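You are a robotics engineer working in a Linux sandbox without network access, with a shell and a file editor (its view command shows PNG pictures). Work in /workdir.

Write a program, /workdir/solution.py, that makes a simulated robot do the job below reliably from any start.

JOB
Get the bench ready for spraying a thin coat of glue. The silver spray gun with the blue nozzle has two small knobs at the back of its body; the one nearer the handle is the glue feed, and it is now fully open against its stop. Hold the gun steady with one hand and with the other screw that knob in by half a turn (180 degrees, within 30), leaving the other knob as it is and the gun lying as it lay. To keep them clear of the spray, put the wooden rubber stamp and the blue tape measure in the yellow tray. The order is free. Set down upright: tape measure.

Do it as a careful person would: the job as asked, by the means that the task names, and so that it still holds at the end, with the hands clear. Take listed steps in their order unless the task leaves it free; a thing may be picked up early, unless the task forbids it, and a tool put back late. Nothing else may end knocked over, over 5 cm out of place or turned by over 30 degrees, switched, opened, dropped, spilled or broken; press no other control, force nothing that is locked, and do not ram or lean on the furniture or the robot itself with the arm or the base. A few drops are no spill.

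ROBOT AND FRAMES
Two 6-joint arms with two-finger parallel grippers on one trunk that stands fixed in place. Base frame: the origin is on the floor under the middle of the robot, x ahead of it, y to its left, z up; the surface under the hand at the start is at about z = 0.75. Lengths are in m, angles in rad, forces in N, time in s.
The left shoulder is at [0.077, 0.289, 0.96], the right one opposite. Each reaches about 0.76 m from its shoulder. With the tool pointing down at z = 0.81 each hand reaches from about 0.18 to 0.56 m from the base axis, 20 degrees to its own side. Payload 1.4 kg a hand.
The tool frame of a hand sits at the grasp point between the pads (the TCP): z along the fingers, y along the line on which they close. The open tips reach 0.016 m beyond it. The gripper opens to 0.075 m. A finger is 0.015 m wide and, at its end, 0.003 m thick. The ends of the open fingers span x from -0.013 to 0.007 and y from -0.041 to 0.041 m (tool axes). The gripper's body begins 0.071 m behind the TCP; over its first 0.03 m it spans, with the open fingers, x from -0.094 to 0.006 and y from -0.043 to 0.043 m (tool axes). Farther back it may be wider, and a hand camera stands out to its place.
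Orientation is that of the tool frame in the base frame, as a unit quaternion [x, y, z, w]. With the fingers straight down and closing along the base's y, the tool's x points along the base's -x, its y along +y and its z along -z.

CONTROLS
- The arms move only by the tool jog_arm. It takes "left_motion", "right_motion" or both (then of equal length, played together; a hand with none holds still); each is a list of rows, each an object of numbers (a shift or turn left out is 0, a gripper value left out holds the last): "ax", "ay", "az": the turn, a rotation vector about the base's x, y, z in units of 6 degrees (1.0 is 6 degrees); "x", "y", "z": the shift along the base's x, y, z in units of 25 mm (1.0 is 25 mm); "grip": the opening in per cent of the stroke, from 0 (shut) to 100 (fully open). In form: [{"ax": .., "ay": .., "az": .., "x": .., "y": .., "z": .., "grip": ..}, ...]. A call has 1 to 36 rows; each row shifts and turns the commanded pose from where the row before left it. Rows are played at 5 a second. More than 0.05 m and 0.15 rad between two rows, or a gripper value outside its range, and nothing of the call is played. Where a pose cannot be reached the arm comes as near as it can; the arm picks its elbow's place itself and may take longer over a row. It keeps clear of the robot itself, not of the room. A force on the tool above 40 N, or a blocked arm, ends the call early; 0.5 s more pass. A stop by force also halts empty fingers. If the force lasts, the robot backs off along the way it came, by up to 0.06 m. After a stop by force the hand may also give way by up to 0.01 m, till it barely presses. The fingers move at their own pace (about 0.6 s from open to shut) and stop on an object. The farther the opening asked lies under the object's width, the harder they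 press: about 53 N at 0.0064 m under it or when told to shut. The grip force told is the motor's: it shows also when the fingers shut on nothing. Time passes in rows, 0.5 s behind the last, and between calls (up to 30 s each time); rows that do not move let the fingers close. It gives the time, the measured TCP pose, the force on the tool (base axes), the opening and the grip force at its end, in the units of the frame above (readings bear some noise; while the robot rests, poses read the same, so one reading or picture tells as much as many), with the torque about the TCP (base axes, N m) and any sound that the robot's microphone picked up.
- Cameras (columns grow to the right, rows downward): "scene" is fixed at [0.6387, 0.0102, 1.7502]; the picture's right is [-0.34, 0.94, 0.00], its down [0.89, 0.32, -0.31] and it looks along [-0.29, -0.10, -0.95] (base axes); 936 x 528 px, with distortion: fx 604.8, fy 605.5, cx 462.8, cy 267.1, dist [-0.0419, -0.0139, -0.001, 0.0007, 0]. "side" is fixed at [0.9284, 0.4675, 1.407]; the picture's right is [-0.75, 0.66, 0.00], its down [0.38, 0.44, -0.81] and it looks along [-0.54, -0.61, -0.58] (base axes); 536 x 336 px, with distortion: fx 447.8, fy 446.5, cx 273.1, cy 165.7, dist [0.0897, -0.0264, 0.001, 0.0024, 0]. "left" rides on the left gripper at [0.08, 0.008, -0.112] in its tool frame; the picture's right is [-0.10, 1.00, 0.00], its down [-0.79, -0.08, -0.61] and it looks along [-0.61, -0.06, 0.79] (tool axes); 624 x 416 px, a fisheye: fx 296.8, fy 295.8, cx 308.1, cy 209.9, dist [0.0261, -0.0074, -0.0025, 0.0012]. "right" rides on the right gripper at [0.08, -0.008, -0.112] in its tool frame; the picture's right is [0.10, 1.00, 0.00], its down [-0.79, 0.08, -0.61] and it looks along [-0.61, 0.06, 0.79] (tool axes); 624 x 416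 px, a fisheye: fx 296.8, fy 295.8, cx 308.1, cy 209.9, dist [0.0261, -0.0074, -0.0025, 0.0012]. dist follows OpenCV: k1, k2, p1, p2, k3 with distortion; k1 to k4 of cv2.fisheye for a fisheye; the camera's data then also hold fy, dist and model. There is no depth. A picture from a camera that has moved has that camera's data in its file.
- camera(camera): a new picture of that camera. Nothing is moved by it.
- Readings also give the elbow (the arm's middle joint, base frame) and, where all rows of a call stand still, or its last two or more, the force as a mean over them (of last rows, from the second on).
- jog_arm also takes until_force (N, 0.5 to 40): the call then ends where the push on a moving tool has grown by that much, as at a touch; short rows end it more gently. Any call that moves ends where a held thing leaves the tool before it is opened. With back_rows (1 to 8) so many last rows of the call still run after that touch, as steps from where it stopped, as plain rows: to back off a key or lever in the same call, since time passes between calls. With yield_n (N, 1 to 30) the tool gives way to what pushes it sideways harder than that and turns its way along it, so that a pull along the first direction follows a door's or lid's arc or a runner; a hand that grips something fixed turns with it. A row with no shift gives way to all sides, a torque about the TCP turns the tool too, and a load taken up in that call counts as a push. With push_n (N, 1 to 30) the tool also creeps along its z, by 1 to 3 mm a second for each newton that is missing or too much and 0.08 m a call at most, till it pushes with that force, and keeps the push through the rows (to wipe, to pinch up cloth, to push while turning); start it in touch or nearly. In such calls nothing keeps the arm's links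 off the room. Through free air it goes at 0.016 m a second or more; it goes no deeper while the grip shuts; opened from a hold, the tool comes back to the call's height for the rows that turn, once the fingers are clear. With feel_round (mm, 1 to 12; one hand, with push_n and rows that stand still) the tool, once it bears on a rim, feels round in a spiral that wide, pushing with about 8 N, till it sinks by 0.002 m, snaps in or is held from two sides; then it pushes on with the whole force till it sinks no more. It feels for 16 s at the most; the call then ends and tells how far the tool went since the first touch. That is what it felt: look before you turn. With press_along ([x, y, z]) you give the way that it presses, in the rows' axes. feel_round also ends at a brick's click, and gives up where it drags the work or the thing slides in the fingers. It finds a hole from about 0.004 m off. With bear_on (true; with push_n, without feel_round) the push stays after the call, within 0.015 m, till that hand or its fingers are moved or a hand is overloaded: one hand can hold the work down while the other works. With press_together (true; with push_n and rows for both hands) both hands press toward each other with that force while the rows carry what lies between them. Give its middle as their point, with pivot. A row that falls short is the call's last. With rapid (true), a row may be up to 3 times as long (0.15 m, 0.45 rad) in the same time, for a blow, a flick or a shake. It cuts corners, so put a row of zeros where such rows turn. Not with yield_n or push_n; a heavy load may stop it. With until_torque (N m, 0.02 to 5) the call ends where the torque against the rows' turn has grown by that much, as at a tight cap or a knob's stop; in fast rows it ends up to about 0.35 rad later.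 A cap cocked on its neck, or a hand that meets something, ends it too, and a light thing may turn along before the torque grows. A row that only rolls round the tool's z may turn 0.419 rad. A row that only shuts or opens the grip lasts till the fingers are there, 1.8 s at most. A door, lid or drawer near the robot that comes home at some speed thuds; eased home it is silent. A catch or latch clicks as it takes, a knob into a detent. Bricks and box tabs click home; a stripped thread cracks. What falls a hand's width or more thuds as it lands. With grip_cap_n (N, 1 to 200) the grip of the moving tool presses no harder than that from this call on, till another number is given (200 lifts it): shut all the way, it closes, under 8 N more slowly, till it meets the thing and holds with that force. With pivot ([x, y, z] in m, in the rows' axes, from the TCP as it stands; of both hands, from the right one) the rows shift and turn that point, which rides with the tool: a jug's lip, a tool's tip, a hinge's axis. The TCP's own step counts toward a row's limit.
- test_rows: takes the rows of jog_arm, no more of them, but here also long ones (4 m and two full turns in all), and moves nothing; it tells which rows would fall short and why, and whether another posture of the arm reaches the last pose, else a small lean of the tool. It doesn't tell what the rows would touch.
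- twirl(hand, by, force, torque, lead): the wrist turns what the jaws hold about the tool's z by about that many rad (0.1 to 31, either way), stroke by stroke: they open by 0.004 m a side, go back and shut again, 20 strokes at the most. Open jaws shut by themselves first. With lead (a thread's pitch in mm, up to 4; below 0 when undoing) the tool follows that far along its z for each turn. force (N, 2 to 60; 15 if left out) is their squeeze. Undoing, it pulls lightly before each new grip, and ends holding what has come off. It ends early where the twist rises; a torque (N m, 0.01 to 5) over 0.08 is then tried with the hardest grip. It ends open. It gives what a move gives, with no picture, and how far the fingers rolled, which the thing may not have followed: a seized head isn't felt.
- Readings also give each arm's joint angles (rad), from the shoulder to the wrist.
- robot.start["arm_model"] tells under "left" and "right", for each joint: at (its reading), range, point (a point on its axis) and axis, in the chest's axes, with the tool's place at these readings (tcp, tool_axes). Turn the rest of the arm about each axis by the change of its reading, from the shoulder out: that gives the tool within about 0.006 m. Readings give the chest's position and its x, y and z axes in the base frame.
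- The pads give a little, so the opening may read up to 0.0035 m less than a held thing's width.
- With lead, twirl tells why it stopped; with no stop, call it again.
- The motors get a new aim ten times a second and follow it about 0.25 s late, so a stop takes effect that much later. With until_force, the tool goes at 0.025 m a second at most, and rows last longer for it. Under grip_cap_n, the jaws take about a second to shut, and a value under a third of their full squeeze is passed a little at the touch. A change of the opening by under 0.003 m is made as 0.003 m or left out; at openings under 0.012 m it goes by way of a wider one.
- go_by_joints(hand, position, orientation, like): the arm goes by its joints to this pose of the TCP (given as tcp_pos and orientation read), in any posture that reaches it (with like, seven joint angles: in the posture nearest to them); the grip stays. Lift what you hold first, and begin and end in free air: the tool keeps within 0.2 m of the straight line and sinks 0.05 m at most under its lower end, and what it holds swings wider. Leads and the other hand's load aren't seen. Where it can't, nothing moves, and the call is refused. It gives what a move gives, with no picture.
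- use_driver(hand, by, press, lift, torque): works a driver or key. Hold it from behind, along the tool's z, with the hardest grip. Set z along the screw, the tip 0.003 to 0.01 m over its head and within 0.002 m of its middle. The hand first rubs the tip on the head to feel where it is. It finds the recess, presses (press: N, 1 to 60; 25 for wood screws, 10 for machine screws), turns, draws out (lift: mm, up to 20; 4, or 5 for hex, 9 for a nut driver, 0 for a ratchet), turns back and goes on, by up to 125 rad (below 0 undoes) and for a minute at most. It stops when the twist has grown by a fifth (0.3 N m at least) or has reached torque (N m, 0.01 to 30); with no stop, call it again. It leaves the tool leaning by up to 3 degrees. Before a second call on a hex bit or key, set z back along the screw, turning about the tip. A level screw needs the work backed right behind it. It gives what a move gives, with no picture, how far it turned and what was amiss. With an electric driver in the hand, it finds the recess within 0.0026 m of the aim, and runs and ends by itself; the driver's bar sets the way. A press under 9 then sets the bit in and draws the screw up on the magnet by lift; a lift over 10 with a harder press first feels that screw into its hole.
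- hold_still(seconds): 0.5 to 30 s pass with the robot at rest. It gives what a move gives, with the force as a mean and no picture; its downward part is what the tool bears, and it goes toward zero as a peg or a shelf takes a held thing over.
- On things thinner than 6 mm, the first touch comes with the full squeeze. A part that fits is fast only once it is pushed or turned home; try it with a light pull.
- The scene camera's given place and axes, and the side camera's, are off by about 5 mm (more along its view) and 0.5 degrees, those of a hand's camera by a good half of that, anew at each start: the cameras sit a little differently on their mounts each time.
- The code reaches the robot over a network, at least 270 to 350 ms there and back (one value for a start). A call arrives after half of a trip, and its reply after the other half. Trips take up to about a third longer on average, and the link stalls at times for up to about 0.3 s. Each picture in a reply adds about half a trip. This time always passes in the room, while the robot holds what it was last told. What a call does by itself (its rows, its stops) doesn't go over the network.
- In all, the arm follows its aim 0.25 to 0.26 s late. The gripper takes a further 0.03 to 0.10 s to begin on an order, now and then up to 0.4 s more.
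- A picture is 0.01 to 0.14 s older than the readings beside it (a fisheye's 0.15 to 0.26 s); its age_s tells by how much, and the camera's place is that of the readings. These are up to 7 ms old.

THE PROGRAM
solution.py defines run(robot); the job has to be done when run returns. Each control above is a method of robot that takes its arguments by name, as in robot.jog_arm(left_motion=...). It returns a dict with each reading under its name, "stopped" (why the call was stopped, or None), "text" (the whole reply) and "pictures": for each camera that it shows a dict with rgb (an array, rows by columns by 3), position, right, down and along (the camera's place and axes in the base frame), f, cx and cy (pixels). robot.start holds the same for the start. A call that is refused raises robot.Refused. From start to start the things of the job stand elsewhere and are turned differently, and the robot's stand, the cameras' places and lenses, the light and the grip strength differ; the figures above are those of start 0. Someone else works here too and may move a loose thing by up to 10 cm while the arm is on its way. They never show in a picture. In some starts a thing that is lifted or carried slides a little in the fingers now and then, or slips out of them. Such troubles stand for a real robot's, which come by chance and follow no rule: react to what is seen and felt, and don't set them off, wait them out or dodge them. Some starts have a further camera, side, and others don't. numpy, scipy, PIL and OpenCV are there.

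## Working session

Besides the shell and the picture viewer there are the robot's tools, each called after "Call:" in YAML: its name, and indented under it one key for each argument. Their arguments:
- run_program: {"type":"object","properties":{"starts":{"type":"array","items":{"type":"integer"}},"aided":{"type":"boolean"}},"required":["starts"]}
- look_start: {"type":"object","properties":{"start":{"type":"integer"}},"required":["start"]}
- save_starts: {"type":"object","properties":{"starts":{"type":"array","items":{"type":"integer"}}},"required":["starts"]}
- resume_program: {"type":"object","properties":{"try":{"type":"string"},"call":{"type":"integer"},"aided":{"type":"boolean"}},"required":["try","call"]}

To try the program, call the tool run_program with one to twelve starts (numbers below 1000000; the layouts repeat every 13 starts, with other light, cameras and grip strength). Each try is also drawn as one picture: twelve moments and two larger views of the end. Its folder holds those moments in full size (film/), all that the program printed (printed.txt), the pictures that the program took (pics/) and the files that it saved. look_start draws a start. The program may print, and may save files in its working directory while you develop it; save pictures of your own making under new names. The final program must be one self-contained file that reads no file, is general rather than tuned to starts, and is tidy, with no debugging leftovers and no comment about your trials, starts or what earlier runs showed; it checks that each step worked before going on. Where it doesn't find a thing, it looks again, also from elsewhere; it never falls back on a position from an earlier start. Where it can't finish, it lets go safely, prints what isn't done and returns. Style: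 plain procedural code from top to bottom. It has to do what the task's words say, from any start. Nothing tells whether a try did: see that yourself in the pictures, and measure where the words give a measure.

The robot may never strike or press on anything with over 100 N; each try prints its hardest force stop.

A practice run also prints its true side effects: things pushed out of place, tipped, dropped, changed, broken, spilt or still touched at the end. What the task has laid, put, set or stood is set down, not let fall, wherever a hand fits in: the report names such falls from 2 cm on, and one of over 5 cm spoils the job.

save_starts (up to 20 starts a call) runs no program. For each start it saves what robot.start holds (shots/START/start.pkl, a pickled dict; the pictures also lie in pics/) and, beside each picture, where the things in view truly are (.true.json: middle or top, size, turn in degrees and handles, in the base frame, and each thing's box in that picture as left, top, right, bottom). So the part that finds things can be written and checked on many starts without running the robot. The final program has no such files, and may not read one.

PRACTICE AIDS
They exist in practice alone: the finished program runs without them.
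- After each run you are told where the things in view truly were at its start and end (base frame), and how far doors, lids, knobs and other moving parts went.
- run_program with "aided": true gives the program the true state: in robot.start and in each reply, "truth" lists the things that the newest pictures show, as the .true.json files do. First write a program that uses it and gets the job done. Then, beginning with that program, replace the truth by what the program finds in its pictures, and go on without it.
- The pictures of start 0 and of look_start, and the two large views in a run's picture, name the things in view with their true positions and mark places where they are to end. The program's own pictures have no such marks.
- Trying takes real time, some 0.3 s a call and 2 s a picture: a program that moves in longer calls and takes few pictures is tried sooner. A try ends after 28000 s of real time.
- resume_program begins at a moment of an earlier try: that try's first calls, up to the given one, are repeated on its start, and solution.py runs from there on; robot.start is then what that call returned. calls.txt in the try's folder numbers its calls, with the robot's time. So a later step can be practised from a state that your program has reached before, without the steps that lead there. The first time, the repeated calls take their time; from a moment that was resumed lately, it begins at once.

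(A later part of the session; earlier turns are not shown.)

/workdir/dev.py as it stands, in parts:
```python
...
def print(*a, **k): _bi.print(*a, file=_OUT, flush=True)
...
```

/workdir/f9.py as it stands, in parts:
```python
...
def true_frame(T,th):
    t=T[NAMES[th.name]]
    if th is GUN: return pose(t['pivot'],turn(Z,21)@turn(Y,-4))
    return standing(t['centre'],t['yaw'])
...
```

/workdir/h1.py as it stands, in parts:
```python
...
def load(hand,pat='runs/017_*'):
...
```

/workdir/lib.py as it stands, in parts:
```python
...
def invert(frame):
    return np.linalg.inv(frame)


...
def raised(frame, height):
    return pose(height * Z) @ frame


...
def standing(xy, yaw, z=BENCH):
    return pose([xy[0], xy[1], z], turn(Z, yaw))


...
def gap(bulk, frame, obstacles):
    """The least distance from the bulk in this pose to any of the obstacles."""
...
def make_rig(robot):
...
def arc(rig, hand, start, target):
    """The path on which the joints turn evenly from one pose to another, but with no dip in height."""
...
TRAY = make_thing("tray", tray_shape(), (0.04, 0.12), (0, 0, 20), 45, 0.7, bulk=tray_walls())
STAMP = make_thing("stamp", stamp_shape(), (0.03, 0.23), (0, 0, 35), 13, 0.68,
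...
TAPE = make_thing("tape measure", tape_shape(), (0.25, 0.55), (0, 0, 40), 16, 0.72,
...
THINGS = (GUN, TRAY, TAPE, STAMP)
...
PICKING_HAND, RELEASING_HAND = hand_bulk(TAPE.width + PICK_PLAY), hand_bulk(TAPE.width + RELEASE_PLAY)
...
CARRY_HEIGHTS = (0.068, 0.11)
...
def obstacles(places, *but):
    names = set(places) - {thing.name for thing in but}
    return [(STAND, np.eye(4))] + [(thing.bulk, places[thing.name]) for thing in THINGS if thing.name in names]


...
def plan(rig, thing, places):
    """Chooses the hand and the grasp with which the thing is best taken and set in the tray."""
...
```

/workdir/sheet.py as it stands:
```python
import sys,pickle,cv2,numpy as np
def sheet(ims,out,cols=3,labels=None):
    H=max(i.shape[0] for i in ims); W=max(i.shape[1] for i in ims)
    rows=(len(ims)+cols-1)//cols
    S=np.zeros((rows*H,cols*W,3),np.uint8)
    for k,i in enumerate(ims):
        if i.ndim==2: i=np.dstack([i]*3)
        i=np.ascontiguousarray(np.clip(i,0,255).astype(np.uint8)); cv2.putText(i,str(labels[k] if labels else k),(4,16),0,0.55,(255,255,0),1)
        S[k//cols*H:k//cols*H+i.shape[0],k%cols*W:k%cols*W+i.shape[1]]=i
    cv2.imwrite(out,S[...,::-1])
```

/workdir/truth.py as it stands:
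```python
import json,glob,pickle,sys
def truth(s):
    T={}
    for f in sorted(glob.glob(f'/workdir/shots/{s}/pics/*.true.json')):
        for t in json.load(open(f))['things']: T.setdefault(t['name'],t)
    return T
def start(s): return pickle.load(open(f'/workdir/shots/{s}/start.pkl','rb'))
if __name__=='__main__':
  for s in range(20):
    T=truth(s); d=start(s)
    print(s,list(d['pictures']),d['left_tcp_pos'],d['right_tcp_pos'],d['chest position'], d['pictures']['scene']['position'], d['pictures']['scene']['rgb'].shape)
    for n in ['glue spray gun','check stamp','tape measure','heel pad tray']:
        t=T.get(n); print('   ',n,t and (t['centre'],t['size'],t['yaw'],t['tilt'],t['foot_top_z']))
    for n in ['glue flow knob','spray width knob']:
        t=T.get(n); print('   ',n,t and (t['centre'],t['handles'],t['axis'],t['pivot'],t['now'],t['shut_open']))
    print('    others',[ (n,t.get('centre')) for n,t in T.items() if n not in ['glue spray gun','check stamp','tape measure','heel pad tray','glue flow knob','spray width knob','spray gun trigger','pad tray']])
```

```bash
cd /workdir; cat src/c_fit.py src/e_find.py
```

```text
# ---------------------------------------------------------------------- fitting a shape to a picture

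def hidden(eye, points, solids, slack=0.0):
    ray = points - eye
    result = np.zeros(len(points), bool)
    for planes in solids:
        rate = ray @ planes[:, :3].T
        crossing = -(planes[:, :3] @ eye + planes[:, 3]) / np.where(abs(rate) < 1e-12, 1e-12, rate)
        enter = np.where(rate < 0, crossing, 0).max(1)
        leave = np.minimum(np.where(rate >= 0, crossing, 1).min(1), 1)
        result |= (leave - enter) * length(ray) > slack
    return result


def outline(cam, shape, frame, blockers=()):
    """Points on the visible marks, with the way across the edge in which the shade rises."""
    points, tangents = [], []
    for mark in shape.marks:
        order = np.arange(len(mark.points))
        if mark.convex:
            pixels = project(cam, place(frame, mark.points)).astype(np.float32)
            order = cv2.convexHull(pixels, returnPoints=False).ravel()
            order = np.r_[order, order[0]][::mark.sign]
        sides = np.diff(mark.points[order], axis=0)
        ends = np.cumsum(length(sides))
        stations = np.arange(shape.step / 2, ends[-1], shape.step)
        side = np.searchsorted(ends, stations)
        tangents.append(sides[side] / length(sides[side])[:, None])
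        points.append(mark.points[order[side + 1]] - (ends[side] - stations)[:, None] * tangents[-1])
    points, tangents = np.vstack(points), np.vstack(tangents)
    pixels = project(cam, place(frame, points))
    along = project(cam, place(frame, points + shape.step * tangents)) - pixels
    span = length(along) + 1e-9
    along /= span[:, None]
    eye = place(invert(frame), cam["position"])
    facing = ~hidden(eye, 2 * points - eye if shape.plain else points, shape.solids, 2 * MM)
    seen = facing & in_view(cam, pixels) & ~hidden(cam["position"], place(frame, points), blockers)
    return SimpleNamespace(points=points[seen], pixels=pixels[seen], along=along[seen],
                           across=along[seen, ::-1] * [-1, 1], weight=np.minimum(span[seen] / 3, 1),
                           share=span[seen].sum() / max(span[facing].sum(), 1))


def edge_offsets(image, marks, reach):
    """How far across each point the picture's edge lies, in pixels, and how strong it is."""
    steps = np.arange(-reach - 1, reach + 1.01, 0.5)
    lines = marks.pixels[:, None] + steps[:, None] * marks.across[:, None]
    profile = np.mean([sample(image, lines + k * marks.along[:, None]) for k in (-1.5, 0, 1.5)], 0)
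    rise, steps = profile[:, 4:] - profile[:, :-4], steps[2:-2]
    best = (np.maximum(rise, 0) * np.exp(-(steps / reach) ** 2)).argmax(1)
    strength = rise[np.arange(len(best)), best]
    peak = np.maximum(rise - strength[:, None] / 2, 0) * (abs(steps - steps[best, None]) <= 1.5)
    return (peak * steps).sum(1) / (peak.sum(1) + 1e-9), strength


def refine(cam, shape, frame, spread, blockers=(), reaches=(10, 7, 5, 4, 3, 3), prior=None):
    """Pulls the pose onto the picture's edges; spread says how far it may stray from prior."""
    image = shaded(cam, shape.shade)
    prior = frame if prior is None else prior
    stiffness = np.diag(1 / np.square(spread))
    for reach in reaches:
        marks = outline(cam, shape, frame, blockers)
        if len(marks.points) < 12:
            return SimpleNamespace(frame=frame, support=0.0, share=0.0)
        offset, strength = edge_offsets(image, marks, reach)
        moved = [project(cam, place(advance(frame, 1e-5 * way), marks.points)) for way in np.eye(6)]
        slope = np.stack([((m - marks.pixels) * marks.across).sum(1) / 1e-5 for m in moved], 1)
        trust = np.clip(strength / 0.12, 0, 1) ** 2 * marks.weight
        step = np.zeros(6)
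        for scale in (reach / 2, reach / 3, reach / 4, reach / 4):
            weight = trust / (1 + ((offset - slope @ step) / scale) ** 2) ** 2 / (reach / 3) ** 2
            step = np.linalg.solve(slope.T @ (slope * weight[:, None]) + stiffness,
                                   slope.T @ (weight * offset) - stiffness @ difference(frame, prior))
        frame = advance(frame, step)
    support = trust[abs(offset - slope @ step) < 1.2].sum() / marks.weight.sum()
    return SimpleNamespace(frame=frame, support=support, share=marks.share)


def about_eye(cam, frame, axis, degrees):
    return pose(cam["position"], turn(axis, degrees)) @ pose(-cam["position"]) @ frame


def variants(cam, frame):
    """The pose turned about the line of sight and shifted along it."""
    ray = frame[:3, 3] - cam["position"]
    return [pose(depth * ray) @ about_eye(cam, frame, ray / length(ray), roll)
            for roll, depth in product((-6, -3, 0, 3, 6), (-0.1, -0.05, 0, 0.05, 0.1))]


def slide(cam, frame, shift, level):
    """The pose that shows so many pixels farther on: moved over the bench if level, else turned about the camera."""
    def moved(a, b):
        if level:
            return pose([a * MM, b * MM, 0]) @ frame
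        return about_eye(cam, frame, a * cam["down"] + b * cam["right"], 1)
    rates = project(cam, [moved(1, 0)[:3, 3], moved(0, 1)[:3, 3]]) - project(cam, frame[:3, 3])
    return moved(*np.linalg.solve(rates.T, shift))


def match(cam, image, shape, frames, span, blur, blockers, level=True):
    """Slides each of the poses by up to span pixels to where it agrees best with the image; the best come first."""
    rise_v, rise_u = np.gradient(cv2.GaussianBlur(image, (0, 0), blur))
    rise = np.dstack([rise_u, rise_v])
    rise /= length(rise)[..., None] + 0.02
    shifts = np.mgrid[-span:span + 1:blur, -span:span + 1:blur].reshape(2, -1).T
    found = []
    for frame in frames:
        marks = outline(cam, shape, frame, blockers)
        if len(marks.points) >= 12:
            pixels = marks.pixels + shifts[:, None]
            agreement = (sample(rise, pixels) * marks.across).sum(-1) * in_view(cam, pixels)
            scores = agreement @ marks.weight / marks.weight.sum() * min(1, marks.share / 0.3)
            found.append((scores.max(), slide(cam, frame, shifts[scores.argmax()], level)))
    return [frame for _, frame in sorted(found, key=lambda pair: -pair[0])]


# ---------------------------------------------------------------------- finding things on the bench

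def make_thing(name, shape, band, patch, size, sure, period=180, rest=np.eye(4), bulk=None, **handling):
    """What is known of a thing.

    It shows a patch of this size whose shade lies above the bench's by band. A fit that scores sure
    is trusted. It looks the same again when turned by period, and lies on the bench in the pose rest.
    """
    bulk = bulk or make_bulk([(body.min(0), body.max(0)) for body in shape.bodies])
    return SimpleNamespace(name=name, shape=shape, band=band, patch=np.array(patch) * MM, size=size * MM,
                           sure=sure, period=period, rest=rest, bulk=bulk, **handling)


GUN_FROM_ABOVE, GUN_FROM_HOOK = gun_shapes()
GUN = make_thing("spray gun", GUN_FROM_ABOVE, (0.1, 1.3), (130, 0, 8), 8, 0.5, 360, pose(15 * MM * Z, turn(Y, -4)))
TRAY = make_thing("tray", tray_shape(), (0.04, 0.12), (0, 0, 20), 45, 0.7, bulk=tray_walls())
STAMP = make_thing("stamp", stamp_shape(), (0.03, 0.23), (0, 0, 35), 13, 0.68,
                   hold=62 * MM * Z, width=28.6 * MM, yaws=range(0, 360, 30), rolls=(0,), rises=(0,))
TAPE = make_thing("tape measure", tape_shape(), (0.25, 0.55), (0, 0, 40), 16, 0.72,
                  hold=38 * MM * Z, width=32 * MM, yaws=(0, 180), rolls=(0, -12, 12), rises=(0, 16, 32))
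ON_END = make_thing(TAPE.name, tape_shape(turn(Y, -90)), TAPE.band, (0, 0, 40), 16, TAPE.sure, 360,
                    hold=35 * MM * Z, width=32 * MM, tilts=(82,))
ON_TOP = make_thing(TAPE.name, tape_shape(turn(Y, 180)), TAPE.band, (0, 0, 40), 16, TAPE.sure,
                    hold=32 * MM * Z, width=32 * MM, tilts=(82, -82))
ON_SIDE = make_thing(TAPE.name, tape_shape(turn(X, 90)), TAPE.band, (0, 0, 25), 22, TAPE.sure, 360,
                     hold=19 * MM * Z, width=64 * MM, tilts=(82, -82))
THINGS = (GUN, TRAY, TAPE, STAMP)
BENCH_AREA = (0.15, 0.75, -0.4, 0.35)
BARE_BENCH = (0.22, 0.5, -0.35, 0.22)
GRID = 3 * MM
LOOKOUTS = ((0.28, 0.2, 0), (0.3, 0.04, 0), (0.42, 0.14, 5), (0.56, 0.14, 25))  # x, y to the hand's side, pitch


def around(frame, reach):
    """The part of the bench within reach of a pose."""
    area = np.repeat(frame[:2, 3], 2) + [-reach, reach, -reach, reach]
    return np.clip(area, np.repeat(BENCH_AREA[::2], 2), np.repeat(BENCH_AREA[1::2], 2))


def bench_grid(cam, area, height, blockers):
    """Points over an area of the bench, their pixels, and which of them the camera sees."""
    xs, ys = np.mgrid[area[0]:area[1]:GRID, area[2]:area[3]:GRID]
    points = np.dstack([xs, ys, np.full_like(xs, BENCH + height)])
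    pixels = project(cam, points)
    covered = hidden(cam["position"], points.reshape(-1, 3), blockers).reshape(xs.shape)
    return points, pixels, in_view(cam, pixels) & ~covered


def likeness(cam, thing, blockers):
    """For each pixel, from 0 to 1, how much it has of the thing's shade."""
    image = shaded(cam, thing.shape.shade)
    _, pixels, seen = bench_grid(cam, BARE_BENCH, 0, blockers)
    values = np.sort(sample(image, pixels)[seen] if seen.sum() > 300 else image.ravel())
    third = len(values) // 3
    commonest = values[np.argmin(values[third:] - values[:-third]) + third // 2]
    return np.clip((image - commonest - thing.band[0]) / (thing.band[1] - thing.band[0]), 0, 1)


def patches(cam, image, thing, area, blockers, count):
    """The places in the area where a patch of the thing's size stands out most."""
    points, pixels, seen = bench_grid(cam, np.add(area, [-0.1, 0.1, -0.1, 0.1]), thing.patch[2], blockers)
    top_view = sample(image, pixels) * seen
    inner, outer = (cv2.GaussianBlur(top_view, (0, 0), k * thing.size / GRID) for k in (1, 1.8))
    seen &= np.all((points[..., :2] > area[::2]) & (points[..., :2] < area[1::2]), -1)
    contrast = (inner - outer) * seen
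    peaks = (contrast > 0.03) & (contrast == cv2.dilate(contrast, np.ones((9, 9))))
    return points[peaks][np.argsort(-contrast[peaks])[:count]]


def overlap(cam, image, shape, frame):
    """How well the shape's silhouette agrees with the patch of its shade that it lies on, from 0 to 1."""
    silhouette = np.zeros(image.shape, np.uint8)
    for body in shape.bodies:
        cv2.fillConvexPoly(silhouette, cv2.convexHull(np.int32(project(cam, place(frame, body)).round())), 1)
    inside = silhouette > 0
    margin = 30 * MM * cam["f"] / length(frame[:3, 3] - cam["position"])
    shown = (image > 0.5) & (cv2.distanceTransform(1 - silhouette, cv2.DIST_L2, 3) < margin)
    labels = cv2.connectedComponents(np.uint8(shown))[1]
    patch = binary_fill_holes(np.isin(labels, np.unique(labels[inside & shown])))
    return (patch & inside).sum() / max((patch | inside).sum(), 1)


def spread(cam):
    """How far a resting thing may seem to be off its guessed place and off the level."""
    height, tilt = (0.008, 0.05) if cam["model"] == "fisheye" else (0.001, 0.005)
    return [0.015, 0.015, height, tilt, tilt, 0.2]


def search(cam, thing, area=BENCH_AREA, blockers=(), count=8, yaws=None):
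    """Fits of the thing anywhere in the area, the best first."""
    image = likeness(cam, thing, blockers)
    yaws, fits = yaws or range(0, thing.period, 12), []
    centred = pose(-place(thing.rest, thing.patch) * [1, 1, 0]) @ thing.rest
    for point in patches(cam, image, thing, area, blockers, count):
        scale = cam["f"] / length(point - cam["position"])
        blur = max(1.2, 0.13 * thing.size * scale)
        frames = [standing(point, yaw) @ centred for yaw in yaws]
        for start in match(cam, 0.3 * image, thing.shape, frames, (10 * MM + thing.size) * scale, blur, blockers)[:4]:
            fit = refine(cam, thing.shape, start, spread(cam), blockers, [max(3, k * blur) for k in (3, 2, 1.5, 1, 1)])
            filled = overlap(cam, image, thing.shape, fit.frame) if thing.shape.plain else fit.support
            fit.score = (fit.support + filled) / 2 * min(1, fit.share / 0.8)
            fits.append(fit)
    return sorted(fits, key=lambda fit: -fit.score)


def views(rig):
    """Pictures of the bench, each with the area to search and what blocks the view."""
    yield look(rig, "scene"), BENCH_AREA, []
    for hand, side in zip(HANDS, (1, -1)):
        for x, y, pitch in LOOKOUTS:
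            swing(rig, hand, tool([x, y * side, BENCH + 0.18], -15 * side, pitch), free=True)
            cam = look(rig, hand)
            yield cam, around(tcp(rig, hand), 0.2), gripper_solids(fingers_pose(rig, hand, cam), opening(rig, hand))
        park(rig, hand)
    if "side" in rig.robot.start["pictures"]:
        yield look(rig, "side"), BENCH_AREA, []


def misses(rig, thing, frame):
    """How often a hand has come for the thing at this place and not seen it."""
    return sum(length(frame[:2, 3] - spot) < 0.03 for spot in rig.missed[thing.name])


def survey(rig, things=THINGS):
    """Where the things are, by name. It looks on until it is sure of each; what no camera finds is left out."""
    places, scores = {}, {thing.name: 0.8 * thing.sure for thing in THINGS}
    for cam, area, blockers in views(rig):
        for thing in [thing for thing in things if scores[thing.name] < thing.sure]:
            for fit in search(cam, thing, area, blockers):
                score = fit.score - 0.1 * misses(rig, thing, fit.frame)
                if score > scores[thing.name]:
                    places[thing.name], scores[thing.name] = fit.frame, score
        if all(scores[thing.name] >= thing.sure for thing in THINGS):
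            break
    for hand in HANDS:
        park(rig, hand)
    return places


def sight(cam, thing, guess, blockers):
    """The thing as a hand's camera shows it at or near the guess, or None."""
    def merit(fit):
        return fit.support * min(1, fit.share / 0.3) - length(difference(fit.frame, guess)[:2])

    scale = cam["f"] / length(guess[:3, 3] - cam["position"])
    offsets = np.linspace(-0.048, 0.048, 5)
    nearby = [pose([x, y, 0]) @ spun(guess, yaw) for x, y, yaw in product(offsets, offsets, (-7, 0, 7))]
    starts = [guess] + match(cam, shaded(cam, thing.shape.shade), thing.shape, nearby, 0.016 * scale, 3, blockers)[:4]
    reaches = np.geomspace(np.clip(thing.size * scale / 2, 10, 40), 3, 8)
    fits = [refine(cam, thing.shape, start, spread(cam), blockers, reaches) for start in starts]
    if max(map(merit, fits)) < 0.7:
        fits += [fit for fit in search(cam, thing, around(guess, 0.14), blockers, 3) if fit.score > thing.sure]
    best = max(fits, key=merit)
    twins = [spun(best.frame, yaw) for yaw in range(0, 360, thing.period)]
    return min(twins, key=lambda frame: length(difference(frame, guess)[3:])) if merit(best) > 0.55 else None
```

```bash
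cd /workdir; python3 s2.py "[('029_start454',(47,54,55,56,57))]" 2 "z=0.75,gain=1.2,fits=True"; cat s2.py; ls runs/029_start454
```

```text
import sys,pickle,show
from sheet import sheet
ims=[];lab=[]
kw=eval('dict(%s)'%(sys.argv[3] if len(sys.argv)>3 else ''))
for r,ids in eval(sys.argv[1]):
    L=pickle.load(open(f'runs/{r}/log.pkl','rb'))
    for i in ids: ims.append(show.over(L[i],**kw)); lab.append(f'{r[4:]} {i}')
sheet(ims,'v/a.png',int(sys.argv[2]),lab)
calls.txt
film
film.png
log.pkl
out.txt
pics
printed.txt
solution.py
```

View /workdir/v/a.png

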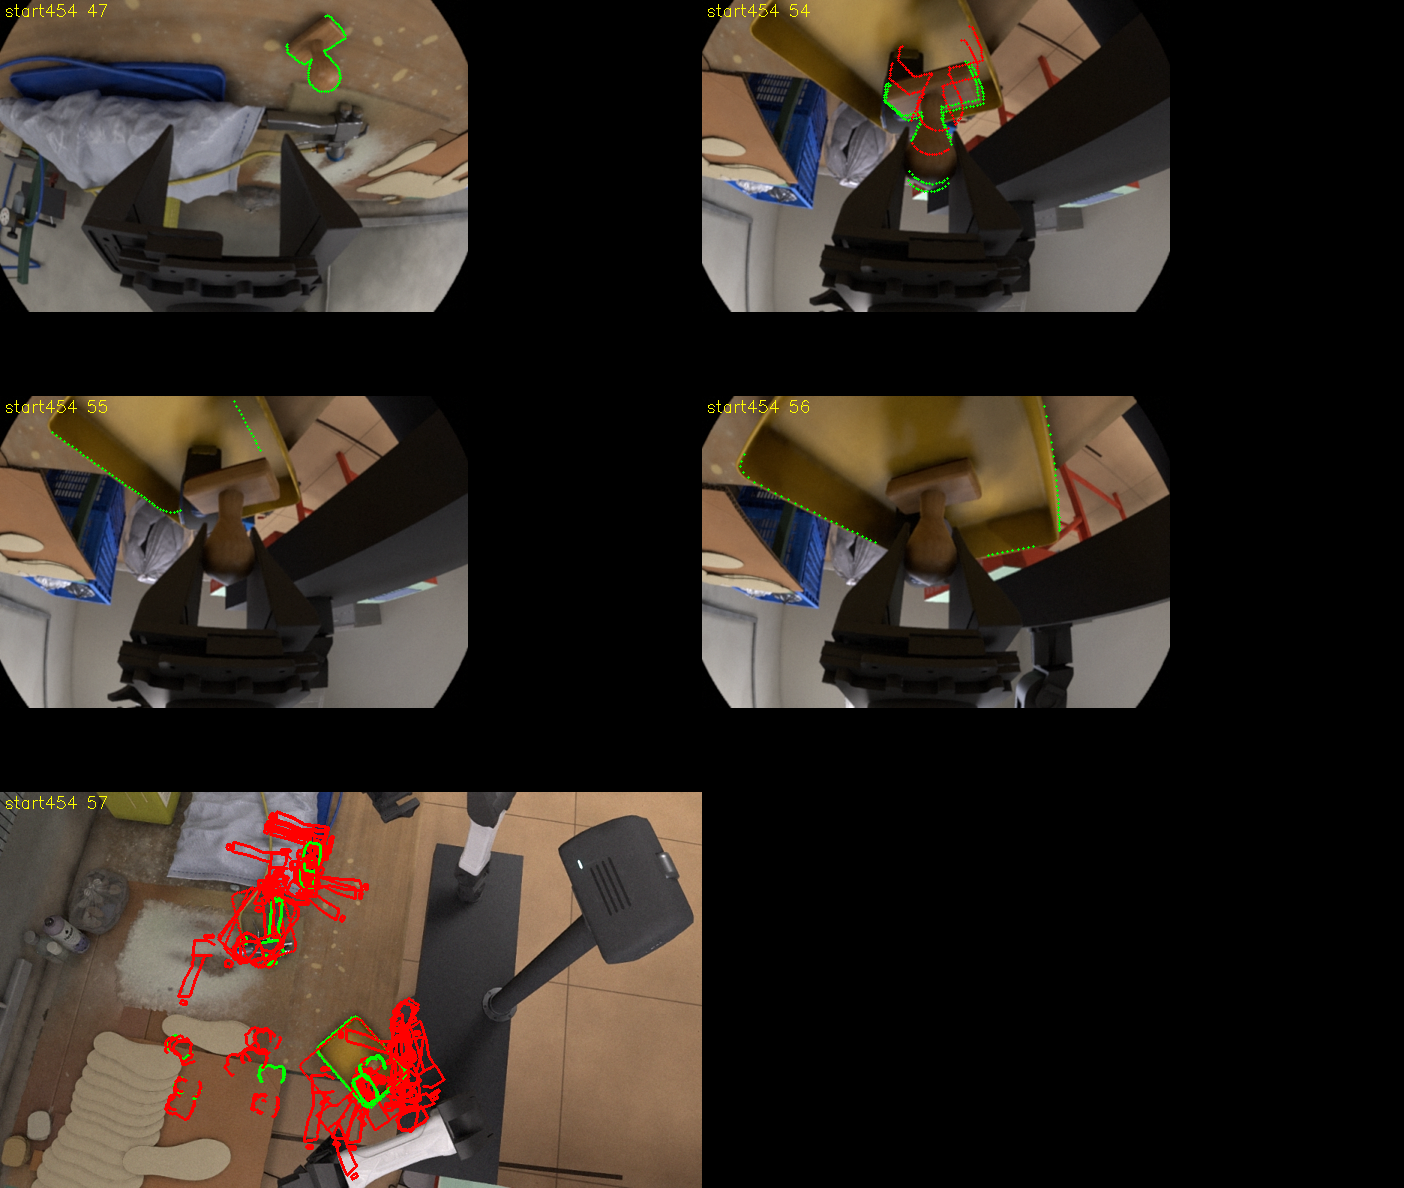

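```bash
cd /workdir; python3 - <<'E'
import pickle,numpy as np
np.set_printoptions(precision=3,suppress=True)
L=pickle.load(open('runs/029_start454/log.pkl','rb'))
for i in range(50,58):
    r=L[i]['reading']; print(i,L[i]['name'],'%.0f'%r['clock'],np.array(r['right_tcp_pos']),np.array(r['right_orientation']),np.array(r['right_contact_force']))
E
grep -n "" runs/029_start454/calls.txt | awk 'NR>1' | cut -c1-160 | awk -F'[ ,]+' '{print}' | sed -n 1,3p; grep -n " 4[2-7][0-9]\.[0-9]" runs/029_start454/calls.txt | cut -c1-170 | head -60; cat src/d_motion.py
```

```text
50 right 422 [ 0.417 -0.21   0.913] [-0.216  0.928  0.068  0.297] [ 1.4 -0.6  0. ]
51 right 425 [ 0.436 -0.196  0.871] [-0.258  0.915  0.082  0.298] [-2.4  0.1 -1. ]
52 right 432 [ 0.431 -0.197  0.813] [-0.261  0.915  0.083  0.298] [ 1.4  0.8 -0.5]
53 right 440 [ 0.426 -0.199  0.881] [-0.267  0.914  0.083  0.295] [-5.2 -0.8 -0.6]
54 right 446 [0.258 0.165 0.882] [ 0.768 -0.563 -0.245 -0.184] [-2.2 -3.8  0.3]
55 right 446 [0.258 0.165 0.882] [ 0.768 -0.563 -0.245 -0.184] [-2.2 -3.8  0.3]
56 right 453 [0.279 0.212 0.829] [ 0.759 -0.567 -0.255 -0.193] [ 5.4  7.7 -0.6]
57 scene 476 [ 0.272 -0.471  0.982] [-0.343  0.939 -0.005  0.009] [-3.8  4.1 -1.4]
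2:2 4.4 s camera
3:3 8.2 s jog_arm
4:4 8.6 s camera
142:142 422.2 s jog_arm
143:143 422.6 s camera
144:144 425.2 s jog_arm
145:145 425.6 s camera
146:146 427.9 s jog_arm
147:147 429.7 s jog_arm
148:148 432.4 s jog_arm
149:149 432.7 s camera
150:150 435.0 s jog_arm
151:151 436.8 s jog_arm
152:152 439.6 s jog_arm
153:153 439.9 s camera
154:154 445.5 s jog_arm
155:155 445.8 s camera
156:156 446.4 s camera
157:157 448.9 s jog_arm
158:158 450.7 s jog_arm
159:159 453.4 s jog_arm
160:160 453.7 s camera
161:161 455.9 s jog_arm
162:162 457.8 s jog_arm
163:163 459.6 s jog_arm
164:164 462.3 s jog_arm
165:165 464.2 s jog_arm
166:166 465.8 s jog_arm
167:167 468.2 s jog_arm
168:168 475.7 s jog_arm
169:169 476.0 s camera


# ---------------------------------------------------------------------- the arms

OPEN = 0.075
JOINTS = [0, 1, 3, 4, 5, 6]
WRIST = np.array([-0.044, 0, -0.24])  # the wrist's first joint, in the tool frame
FRICTION = np.array([4.5, 16, 4.5, 3.5, 5.5, 4.5]) * 0.001  # how far each joint trails its command, in rad


def make_rig(robot):
    rig = SimpleNamespace(robot=robot, reading=robot.start, arms={}, turned=0.0, upright=True, missed=defaultdict(list))
    chest = pose(robot.start["chest position"], np.array(robot.start["chest axes"]).T)
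    for hand in HANDS:
        model = robot.start["arm_model"][hand]
        axes, points, at, limits = (np.array(model[key])[JOINTS] for key in ("axis", "point", "at", "range"))
        rig.arms[hand] = SimpleNamespace(
            chest=chest, axes=axes / length(axes)[:, None], points=points, at=at, limits=limits,
            tool=pose(model["tcp"], Rotation.from_matrix(np.array(model["tool_axes"]).T).as_matrix()),
            command=tcp(rig, hand), sag=np.zeros(6), fingers=np.eye(4),
            mount=invert(camera_pose(robot.start["pictures"][hand])) @ tcp(rig, hand))
    return rig


def tcp(rig, hand):
    return pose(rig.reading[hand + "_tcp_pos"], Rotation.from_quat(rig.reading[hand + "_orientation"]).as_matrix())


def opening(rig, hand):
    return rig.reading[hand + "_grip_width"]


def forward(arm, angles):
    """The tool's pose at these joint angles, and how each joint moves it."""
    frame, axes, points = arm.chest, [], []
    for axis, point, angle in zip(arm.axes, arm.points, angles - arm.at):
        axes.append(frame[:3, :3] @ axis)
        points.append(place(frame, point))
        rotation = turn(axis, np.degrees(angle))
        frame = frame @ pose(point - rotation @ point, rotation)
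    frame = frame @ arm.tool
    return frame, np.c_[np.cross(axes, frame[:3, 3] - points), axes].T


def inverse(arm, target, angles):
    """Joint angles for a pose, from a posture near it; None where it is out of reach."""
    for _ in range(30):
        frame, rates = forward(arm, angles)
        error = difference(target, frame)
        if length(error) < 2e-5:
            return angles
        step = np.linalg.solve(rates.T @ rates + 1e-5 * np.eye(6), rates.T @ error)
        step *= min(1, 0.4 / abs(step).max())
        angles = np.clip(angles + step, arm.limits[:, 0] + 0.015, arm.limits[:, 1] - 0.015)
    return None


def posture(rig, hand):
    read = np.array(rig.reading[hand + "_joint angles"])[JOINTS]
    exact = inverse(rig.arms[hand], tcp(rig, hand), read)
    return read if exact is None else exact


def stance(rig, hand, target):
    """How a pose stands to the arm: the wrist's bearing, the reach to spare, and the hand's twist."""
    shoulder, upper, elbow, wrist = place(rig.arms[hand].chest, rig.arms[hand].points[:4])
    goal = place(target, WRIST)
    bearing = np.degrees(np.arctan2(goal[1] - shoulder[1], goal[0] - shoulder[0]))
    span = np.hypot(length((goal - shoulder)[:2]) - length((upper - shoulder)[:2]), goal[2] - upper[2])
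    twist = wrapped(np.degrees(np.arctan2(-target[0, 1], target[1, 1])) - bearing)
    return bearing, length(elbow - upper) + length(wrist - elbow) - span, twist


def solve(rig, hand, target):
    bearing = np.radians(stance(rig, hand, target)[0])
    return inverse(rig.arms[hand], target, np.array([-bearing, 0.4, 1.5, 1.2, np.pi / 2, 0]))


def send(rig, hand, rows, **options):
    """Plays the rows; a stop takes the commanded pose back to the measured one."""
    for first in range(0, len(rows), 36):
        rig.reading = rig.robot.jog_arm(**{hand + "_motion": rows[first:first + 36]}, **options)
        if rig.reading["stopped"]:
            rig.arms[hand].command = tcp(rig, hand)
            return False
    return True


def drive(rig, hand, goals, grip=None, push=0.0, **options):
    """Leads the joints through the goals, one a row, ahead of them by their friction and by push."""
    arm = rig.arms[hand]
    last, aims = posture(rig, hand), []
    for goal in goals:
        aims.append(goal + push + FRICTION * np.sign(goal - last) * (abs(goal - last) > 2e-4))
        last = goal
    rows = []
    for aim in aims + [aims[-1], aims[-1], last]:
        command = forward(arm, aim + arm.sag)[0]
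        step = difference(command, arm.command)
        parts = int(max(length(step[:3]) / 0.048, length(step[3:]) / 0.145)) + 1
        row = np.r_[step[:3] / 0.025, np.degrees(step[3:]) / 6] / parts
        rows += [dict(zip(("x", "y", "z", "ax", "ay", "az"), row.tolist())) for _ in range(parts)]
        arm.command = command
    if grip is not None:
        rows[0]["grip"] = percent(grip)
    return send(rig, hand, rows, **options)


def percent(width):
    return float(np.clip(width / OPEN * 100, 0, 100))


def follow(rig, hand, path, count, grip=None, free=False, **options):
    """Runs along path(0..1) in about count rows, easing in and out. Moves in free air show the joints' sag."""
    arm = rig.arms[hand]
    goals, angles = [], posture(rig, hand)
    for share in (1 - np.cos(np.pi * np.arange(1, count + 1) / count)) / 2:
        solved = inverse(arm, path(share), angles)
        if solved is not None:
            angles = solved
            goals.append(angles)
    if solved is None:
        raise Unfinished(f"the {hand} hand cannot reach where it has to go")
    arrived = drive(rig, hand, goals, grip, **options)
    if arrived and free:
        arm.sag = np.clip(arm.sag + 0.3 * np.clip(angles - posture(rig, hand), -0.02, 0.02), -0.025, 0.025)
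    return arrived


def move(rig, hand, target, grip=None, speed=0.1, **options):
    """A straight move; speed is in m/s."""
    start = tcp(rig, hand)
    step = difference(target, start)
    seconds = max(length(step[:3]), 0.3 * length(step[3:])) / speed
    return follow(rig, hand, lambda share: between(start, target, share), int(5 * seconds) + 2, grip, **options)


def arc(rig, hand, start, target):
    """The path on which the joints turn evenly from one pose to another, but with no dip in height."""
    ends = [solve(rig, hand, frame) for frame in (start, target)]
    ends[0] = posture(rig, hand) if ends[0] is None else ends[0]
    if ends[1] is None:
        raise Unfinished(f"the {hand} hand cannot reach where it has to go")

    def path(share):
        frame = forward(rig.arms[hand], ends[0] + share * (ends[1] - ends[0]))[0]
        return raised(frame, start[2, 3] + share * (target[2, 3] - start[2, 3]) - frame[2, 3])
    return path


def swing(rig, hand, target, grip=None, speed=0.2, **options):
    """A long move through free air."""
    step = difference(target, tcp(rig, hand))
    seconds = max(length(step[:3]), 0.25 * length(step[3:])) / speed
    return follow(rig, hand, arc(rig, hand, tcp(rig, hand), target), int(5 * seconds) + 3, grip, **options)


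def park(rig, hand):
    """Takes the open hand up and out to its own side, where it hides nothing."""
    side = 1 if hand == "left" else -1
    rest = tool([0.27, 0.47 * side, 0.98], -40 * side)
    if length(difference(rest, tcp(rig, hand))[:3]) > 0.03:
        swing(rig, hand, rest, OPEN, free=True)


def settle(rig, hand, target, tolerance=MM, tries=3):
    """Nudges the joints until the reading agrees with the target."""
    weights = np.array([1, 1, 1, 0.04, 0.04, 0.04])
    reluctance = np.diag(np.square([0.02, 0.08, 0.04, 0.02, 0.02, 0.01]))
    push = np.zeros(6)
    for _ in range(tries):
        error = difference(target, tcp(rig, hand)) * weights
        if length(error[:3]) < tolerance and length(error[3:]) < 2 * tolerance:
            return
        angles = posture(rig, hand)
        rates = forward(rig.arms[hand], angles)[1] * weights[:, None]
        step = np.linalg.solve(rates.T @ rates + reluctance, rates.T @ error)
        step[abs(step) * length(rates.T) < tolerance / 3] = 0
        if not drive(rig, hand, [angles + step / 2, angles + step], push=push * (push * step > 0)):
            return
        push = np.clip(push + 0.6 * (angles + step - posture(rig, hand)), -0.005, 0.005)


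def set_grip(rig, hand, width, force=200):
    send(rig, hand, [{"grip": percent(width)}, {}, {}], grip_cap_n=force)
    return opening(rig, hand)


def look(rig, camera):
    return rig.robot.camera(camera=camera)["pictures"][camera]


def fingers_pose(rig, hand, cam):
    """Where the fingers are in the frame of the hand camera's data."""
    return camera_pose(cam) @ rig.arms[hand].mount @ rig.arms[hand].fingers


def calibrate(rig, hand, cam):
    """Finds how the hand's camera sits against the open fingers."""
    nominal = camera_pose(cam) @ rig.arms[hand].mount
    found = refine(cam, finger_shape(opening(rig, hand)), nominal, [3 * MM] * 3 + [1e-4] * 3,
                   reaches=(16, 12, 10, 8, 6, 4, 3, 3, 3))
    if found.support > 0.6:
        rig.arms[hand].fingers = invert(nominal) @ found.frame
    return found.support > 0.6
```

View /workdir/runs/029_start454/film.png

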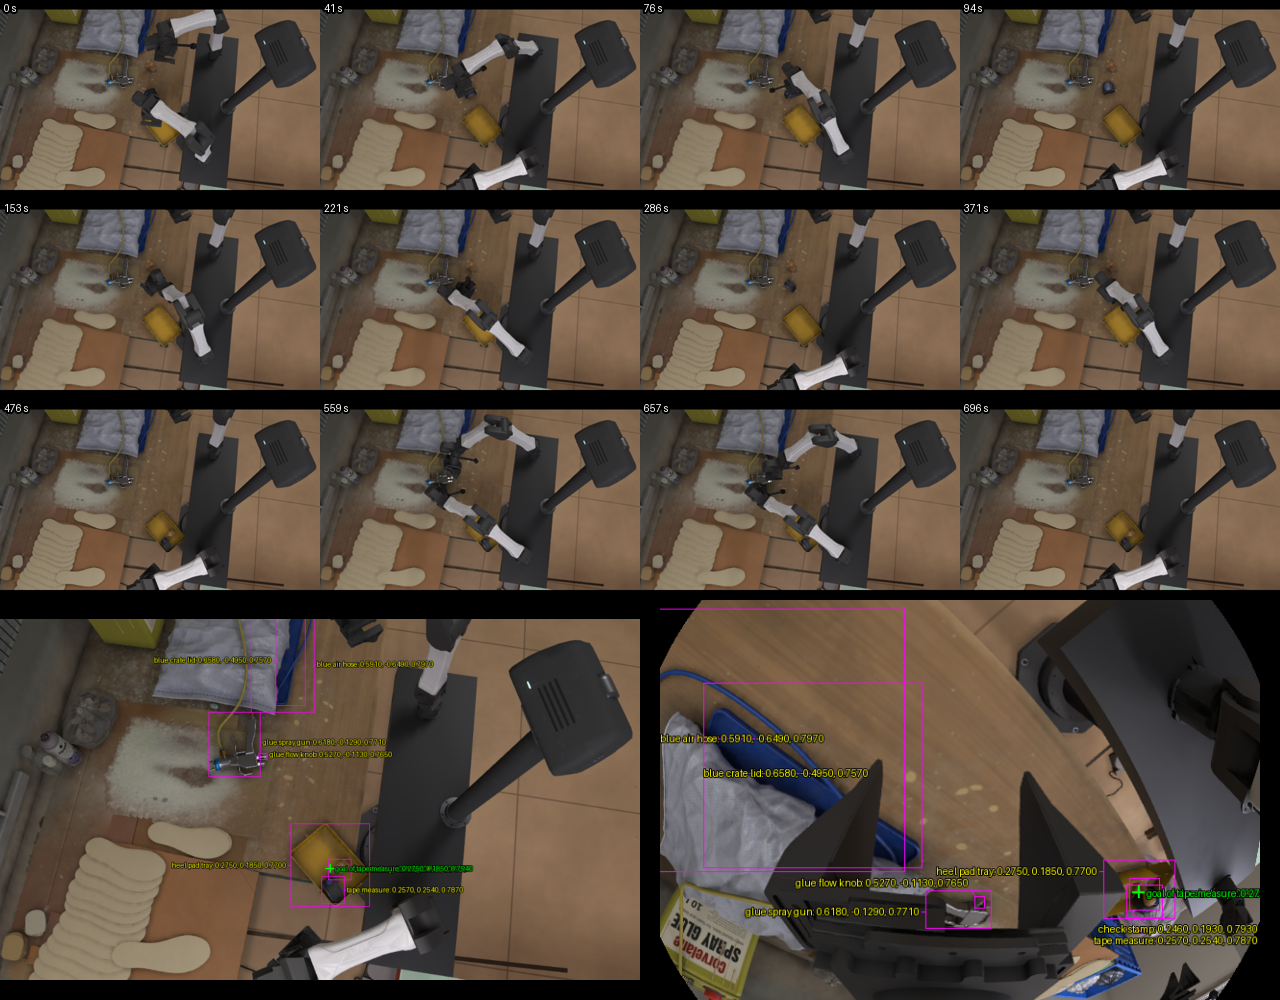

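```bash
cd /workdir; cat p1.py; sed -n 1,200p src/b_shapes.py | grep -n "def gap" -A28; cat src/h_run.py
```

```text
from lib import *
import truth,time,f9
np.set_printoptions(precision=0,suppress=True,linewidth=200)
for s in range(13):
    d=truth.start(s); T=truth.truth(s)
    rig=make_rig(SimpleNamespace(start=d))
    places={th.name:f9.true_frame(T,th) for th in THINGS}
    out=str(s)
    for th in (TAPE,STAMP):
        t0=time.time()
        try: job=plan(rig,th,places)
        except Unfinished as e: out+=' FAIL'; continue
        tr=places['tray']; P=places[th.name]@job.grasp; Q=tr@job.spot@job.hold
        o=obstacles(places,th); res=[(PICKING_HAND, places[GUN.name] @ g) for g in (hook_grasp(), knob_grasp(FIRST_ROLL, 12))]
        out+=' | %s %s lean %2.0f tw %4.0f %4.0f sp %3.0f %3.0f spot %s %4.0f gaps %3.0f %3.0f %3.0f %3.0f %.1fs'%(th.name[:2],job.hand[0],np.degrees(np.arccos(-job.grasp[2,2])),stance(rig,job.hand,P)[2],stance(rig,job.hand,Q)[2],stance(rig,job.hand,P)[1]*1000,stance(rig,job.hand,Q)[1]*1000,job.spot[:2,3]*1000,heading(job.spot),gap(PICKING_HAND,P,o)*1000,gap(RELEASING_HAND,Q,o)*1000,gap(th.bulk,tr@job.spot,o)*1000,gap(th.bulk,tr@job.spot,res)*1000,time.time()-t0)
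        places[th.name]=tr@job.spot
    print(out,flush=True)
# reach check
rng=np.random.default_rng(0); R=[]
for _ in range(400):
    T=tool([rng.uniform(.2,.6),rng.uniform(-.2,.3),rng.uniform(.78,.92)],rng.uniform(-150,90),rng.choice([0,12,24,36]))
    b,sp,tw=stance(rig,'left',T); R.append((sp,tw,solve(rig,'left',T) is not None))
R=np.array(R); ok=(R[:,0]>.018)&(abs(R[:,1])<105)
print('said ok',ok.sum(),'of them unsolved',(R[ok,2]==0).sum(),R[ok&(R[:,2]==0),:2]*[1000,1],'least spare solved',np.sort(R[R[:,2]==1,0])[:8]*1000)
160:def gap(bulk, frame, obstacles):
161-    """The least distance from the bulk in this pose to any of the obstacles."""
162-    least = 1.0
163-    for other, where in obstacles:
164-        points = place(invert(where) @ frame, bulk.points)[:, None]
165-        beyond = np.maximum(other.boxes[:, 0] - points, points - other.boxes[:, 1])
166-        least = min(least, length(np.maximum(beyond, 0)).min())
167-    return least


# ---------------------------------------------------------------------- the job

def run(robot):
    rig, places = make_rig(robot), {}
    try:
        for hand in HANDS:
            park(rig, hand)
            if not calibrate(rig, hand, look(rig, hand)) and not calibrate(rig, hand, robot.start["pictures"][hand]):
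                print(f"The {hand} hand's camera does not show the fingers clearly; going by its given place.")
        places = survey(rig)
        for thing in (TAPE, STAMP):
            places = stow(rig, thing, places)
        places = set_glue_feed(rig, places)
        for thing in (TAPE, STAMP):
            places = stow(rig, thing, places)
    except (Unfinished, robot.Refused) as trouble:
        print(f"Stopping: {trouble}.")
    for thing in (TAPE, STAMP):
        if not is_stowed(thing, places):
            print(f"Not done: the {thing.name} is not seen in the tray.")
    if not rig.upright:
        print(f"Not done: the {TAPE.name} is not seen to stand upright.")
    if not feed_is_set(rig):
        print(f"Not done: the glue feed is screwed in by only {rig.turned:.0f} degrees.")
```

```bash
cd /workdir; cat src/[a-z]_*.py > lib.py; cat > p3.py <<'E'
from lib import *
import truth,time,f9
np.set_printoptions(precision=0,suppress=True,linewidth=200)
def gaps(rig,th,job,places):
    home=places[th.name]@job.grasp; target=places['tray']@job.spot@job.hold; out=[]
    for name,others in (('things',obstacles(places,th,TRAY)[1:]),('beam',obstacles(places,th,TRAY)[:1])):
      for height in CARRY_HEIGHTS:
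        start,end=(raised(f,home[2,3]+height-f[2,3]) for f in (home,target))
        way=list(map(arc(rig,job.hand,start,end),np.linspace(0,1,16)))
        out.append(min(min(gap(RELEASING_HAND,f,others),gap(th.bulk,f@invert(job.hold),others)) for f in way)*1000)
    return np.array(out)
for s in range(13):
    d=truth.start(s); T=truth.truth(s)
    rig=make_rig(SimpleNamespace(start=d))
    places={th.name:f9.true_frame(T,th) for th in THINGS}
    out=str(s)
    for th in (TAPE,STAMP):
        job=plan(rig,th,places)
        out+=' | %s %s %s'%(th.name[:2],job.hand[0],gaps(rig,th,job,places))
        places[th.name]=places['tray']@job.spot
    print(out,flush=True)
d=truth.start(454%13); rig=make_rig(SimpleNamespace(start=d))
places={'spray gun':standing((.536,-.111),21)@GUN.rest,'tray':standing((.299,.148),138),'tape measure':standing((.329,.114),132),'stamp':standing((.422,-.209),147)}
job=plan(rig,STAMP,places); print(job.hand,job.spot[:2,3]*1000,gaps(rig,STAMP,job,places))
print(TAPE.bulk.boxes*1000, STAMP.bulk.boxes*1000)
E
python3 p3.py
```

```text
0 | ta l [106. 128. 141. 159.] | st l [  5.  47.  63. 104.]
1 | ta l [161. 177. 125. 128.] | st r [ 29.  56.  97. 102.]
2 | ta l [ 89.  99.  90. 105.] | st r [ 5. 47. 49. 59.]
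3 | ta l [147. 164. 106. 110.] | st l [34. 59. 64. 72.]
4 | ta l [176. 190. 123. 157.] | st r [ 4. 46. 83. 94.]
5 | ta l [75. 82. 58. 65.] | st r [57. 76. 55. 64.]
6 | ta l [ 70. 102.  71. 111.] | st l [ 5. 47. 53. 64.]
7 | ta l [ 99. 104.  68.  78.] | st r [ 18.  50. 103. 108.]
8 | ta l [120. 141.  85.  92.] | st r [40. 62. 91. 97.]
9 | ta l [ 85.  91. 134. 153.] | st r [17. 50. 77. 84.]
10 | ta r [ 58.  76. 109. 128.] | st r [  5.  47. 110. 137.]
11 | ta l [141. 157.  89.  94.] | st l [47. 68. 54. 63.]
12 | ta r [107. 129.  95. 120.] | st r [ 5. 47. 45. 56.]
right [50. 12.] [ 9. 51. 47. 58.]
[[[-35. -16.   0.]
  [ 35.  16.  64.]]

 [[-26. -20.   6.]
  [ 26.  20.  58.]]] [[[-31. -14.   5.]
  [ 31.  14.  18.]]

 [[ -7.  -7.  18.]
  [  7.   7.  36.]]

 [[-16. -16.  35.]
  [ 16.  16.  78.]]]
```

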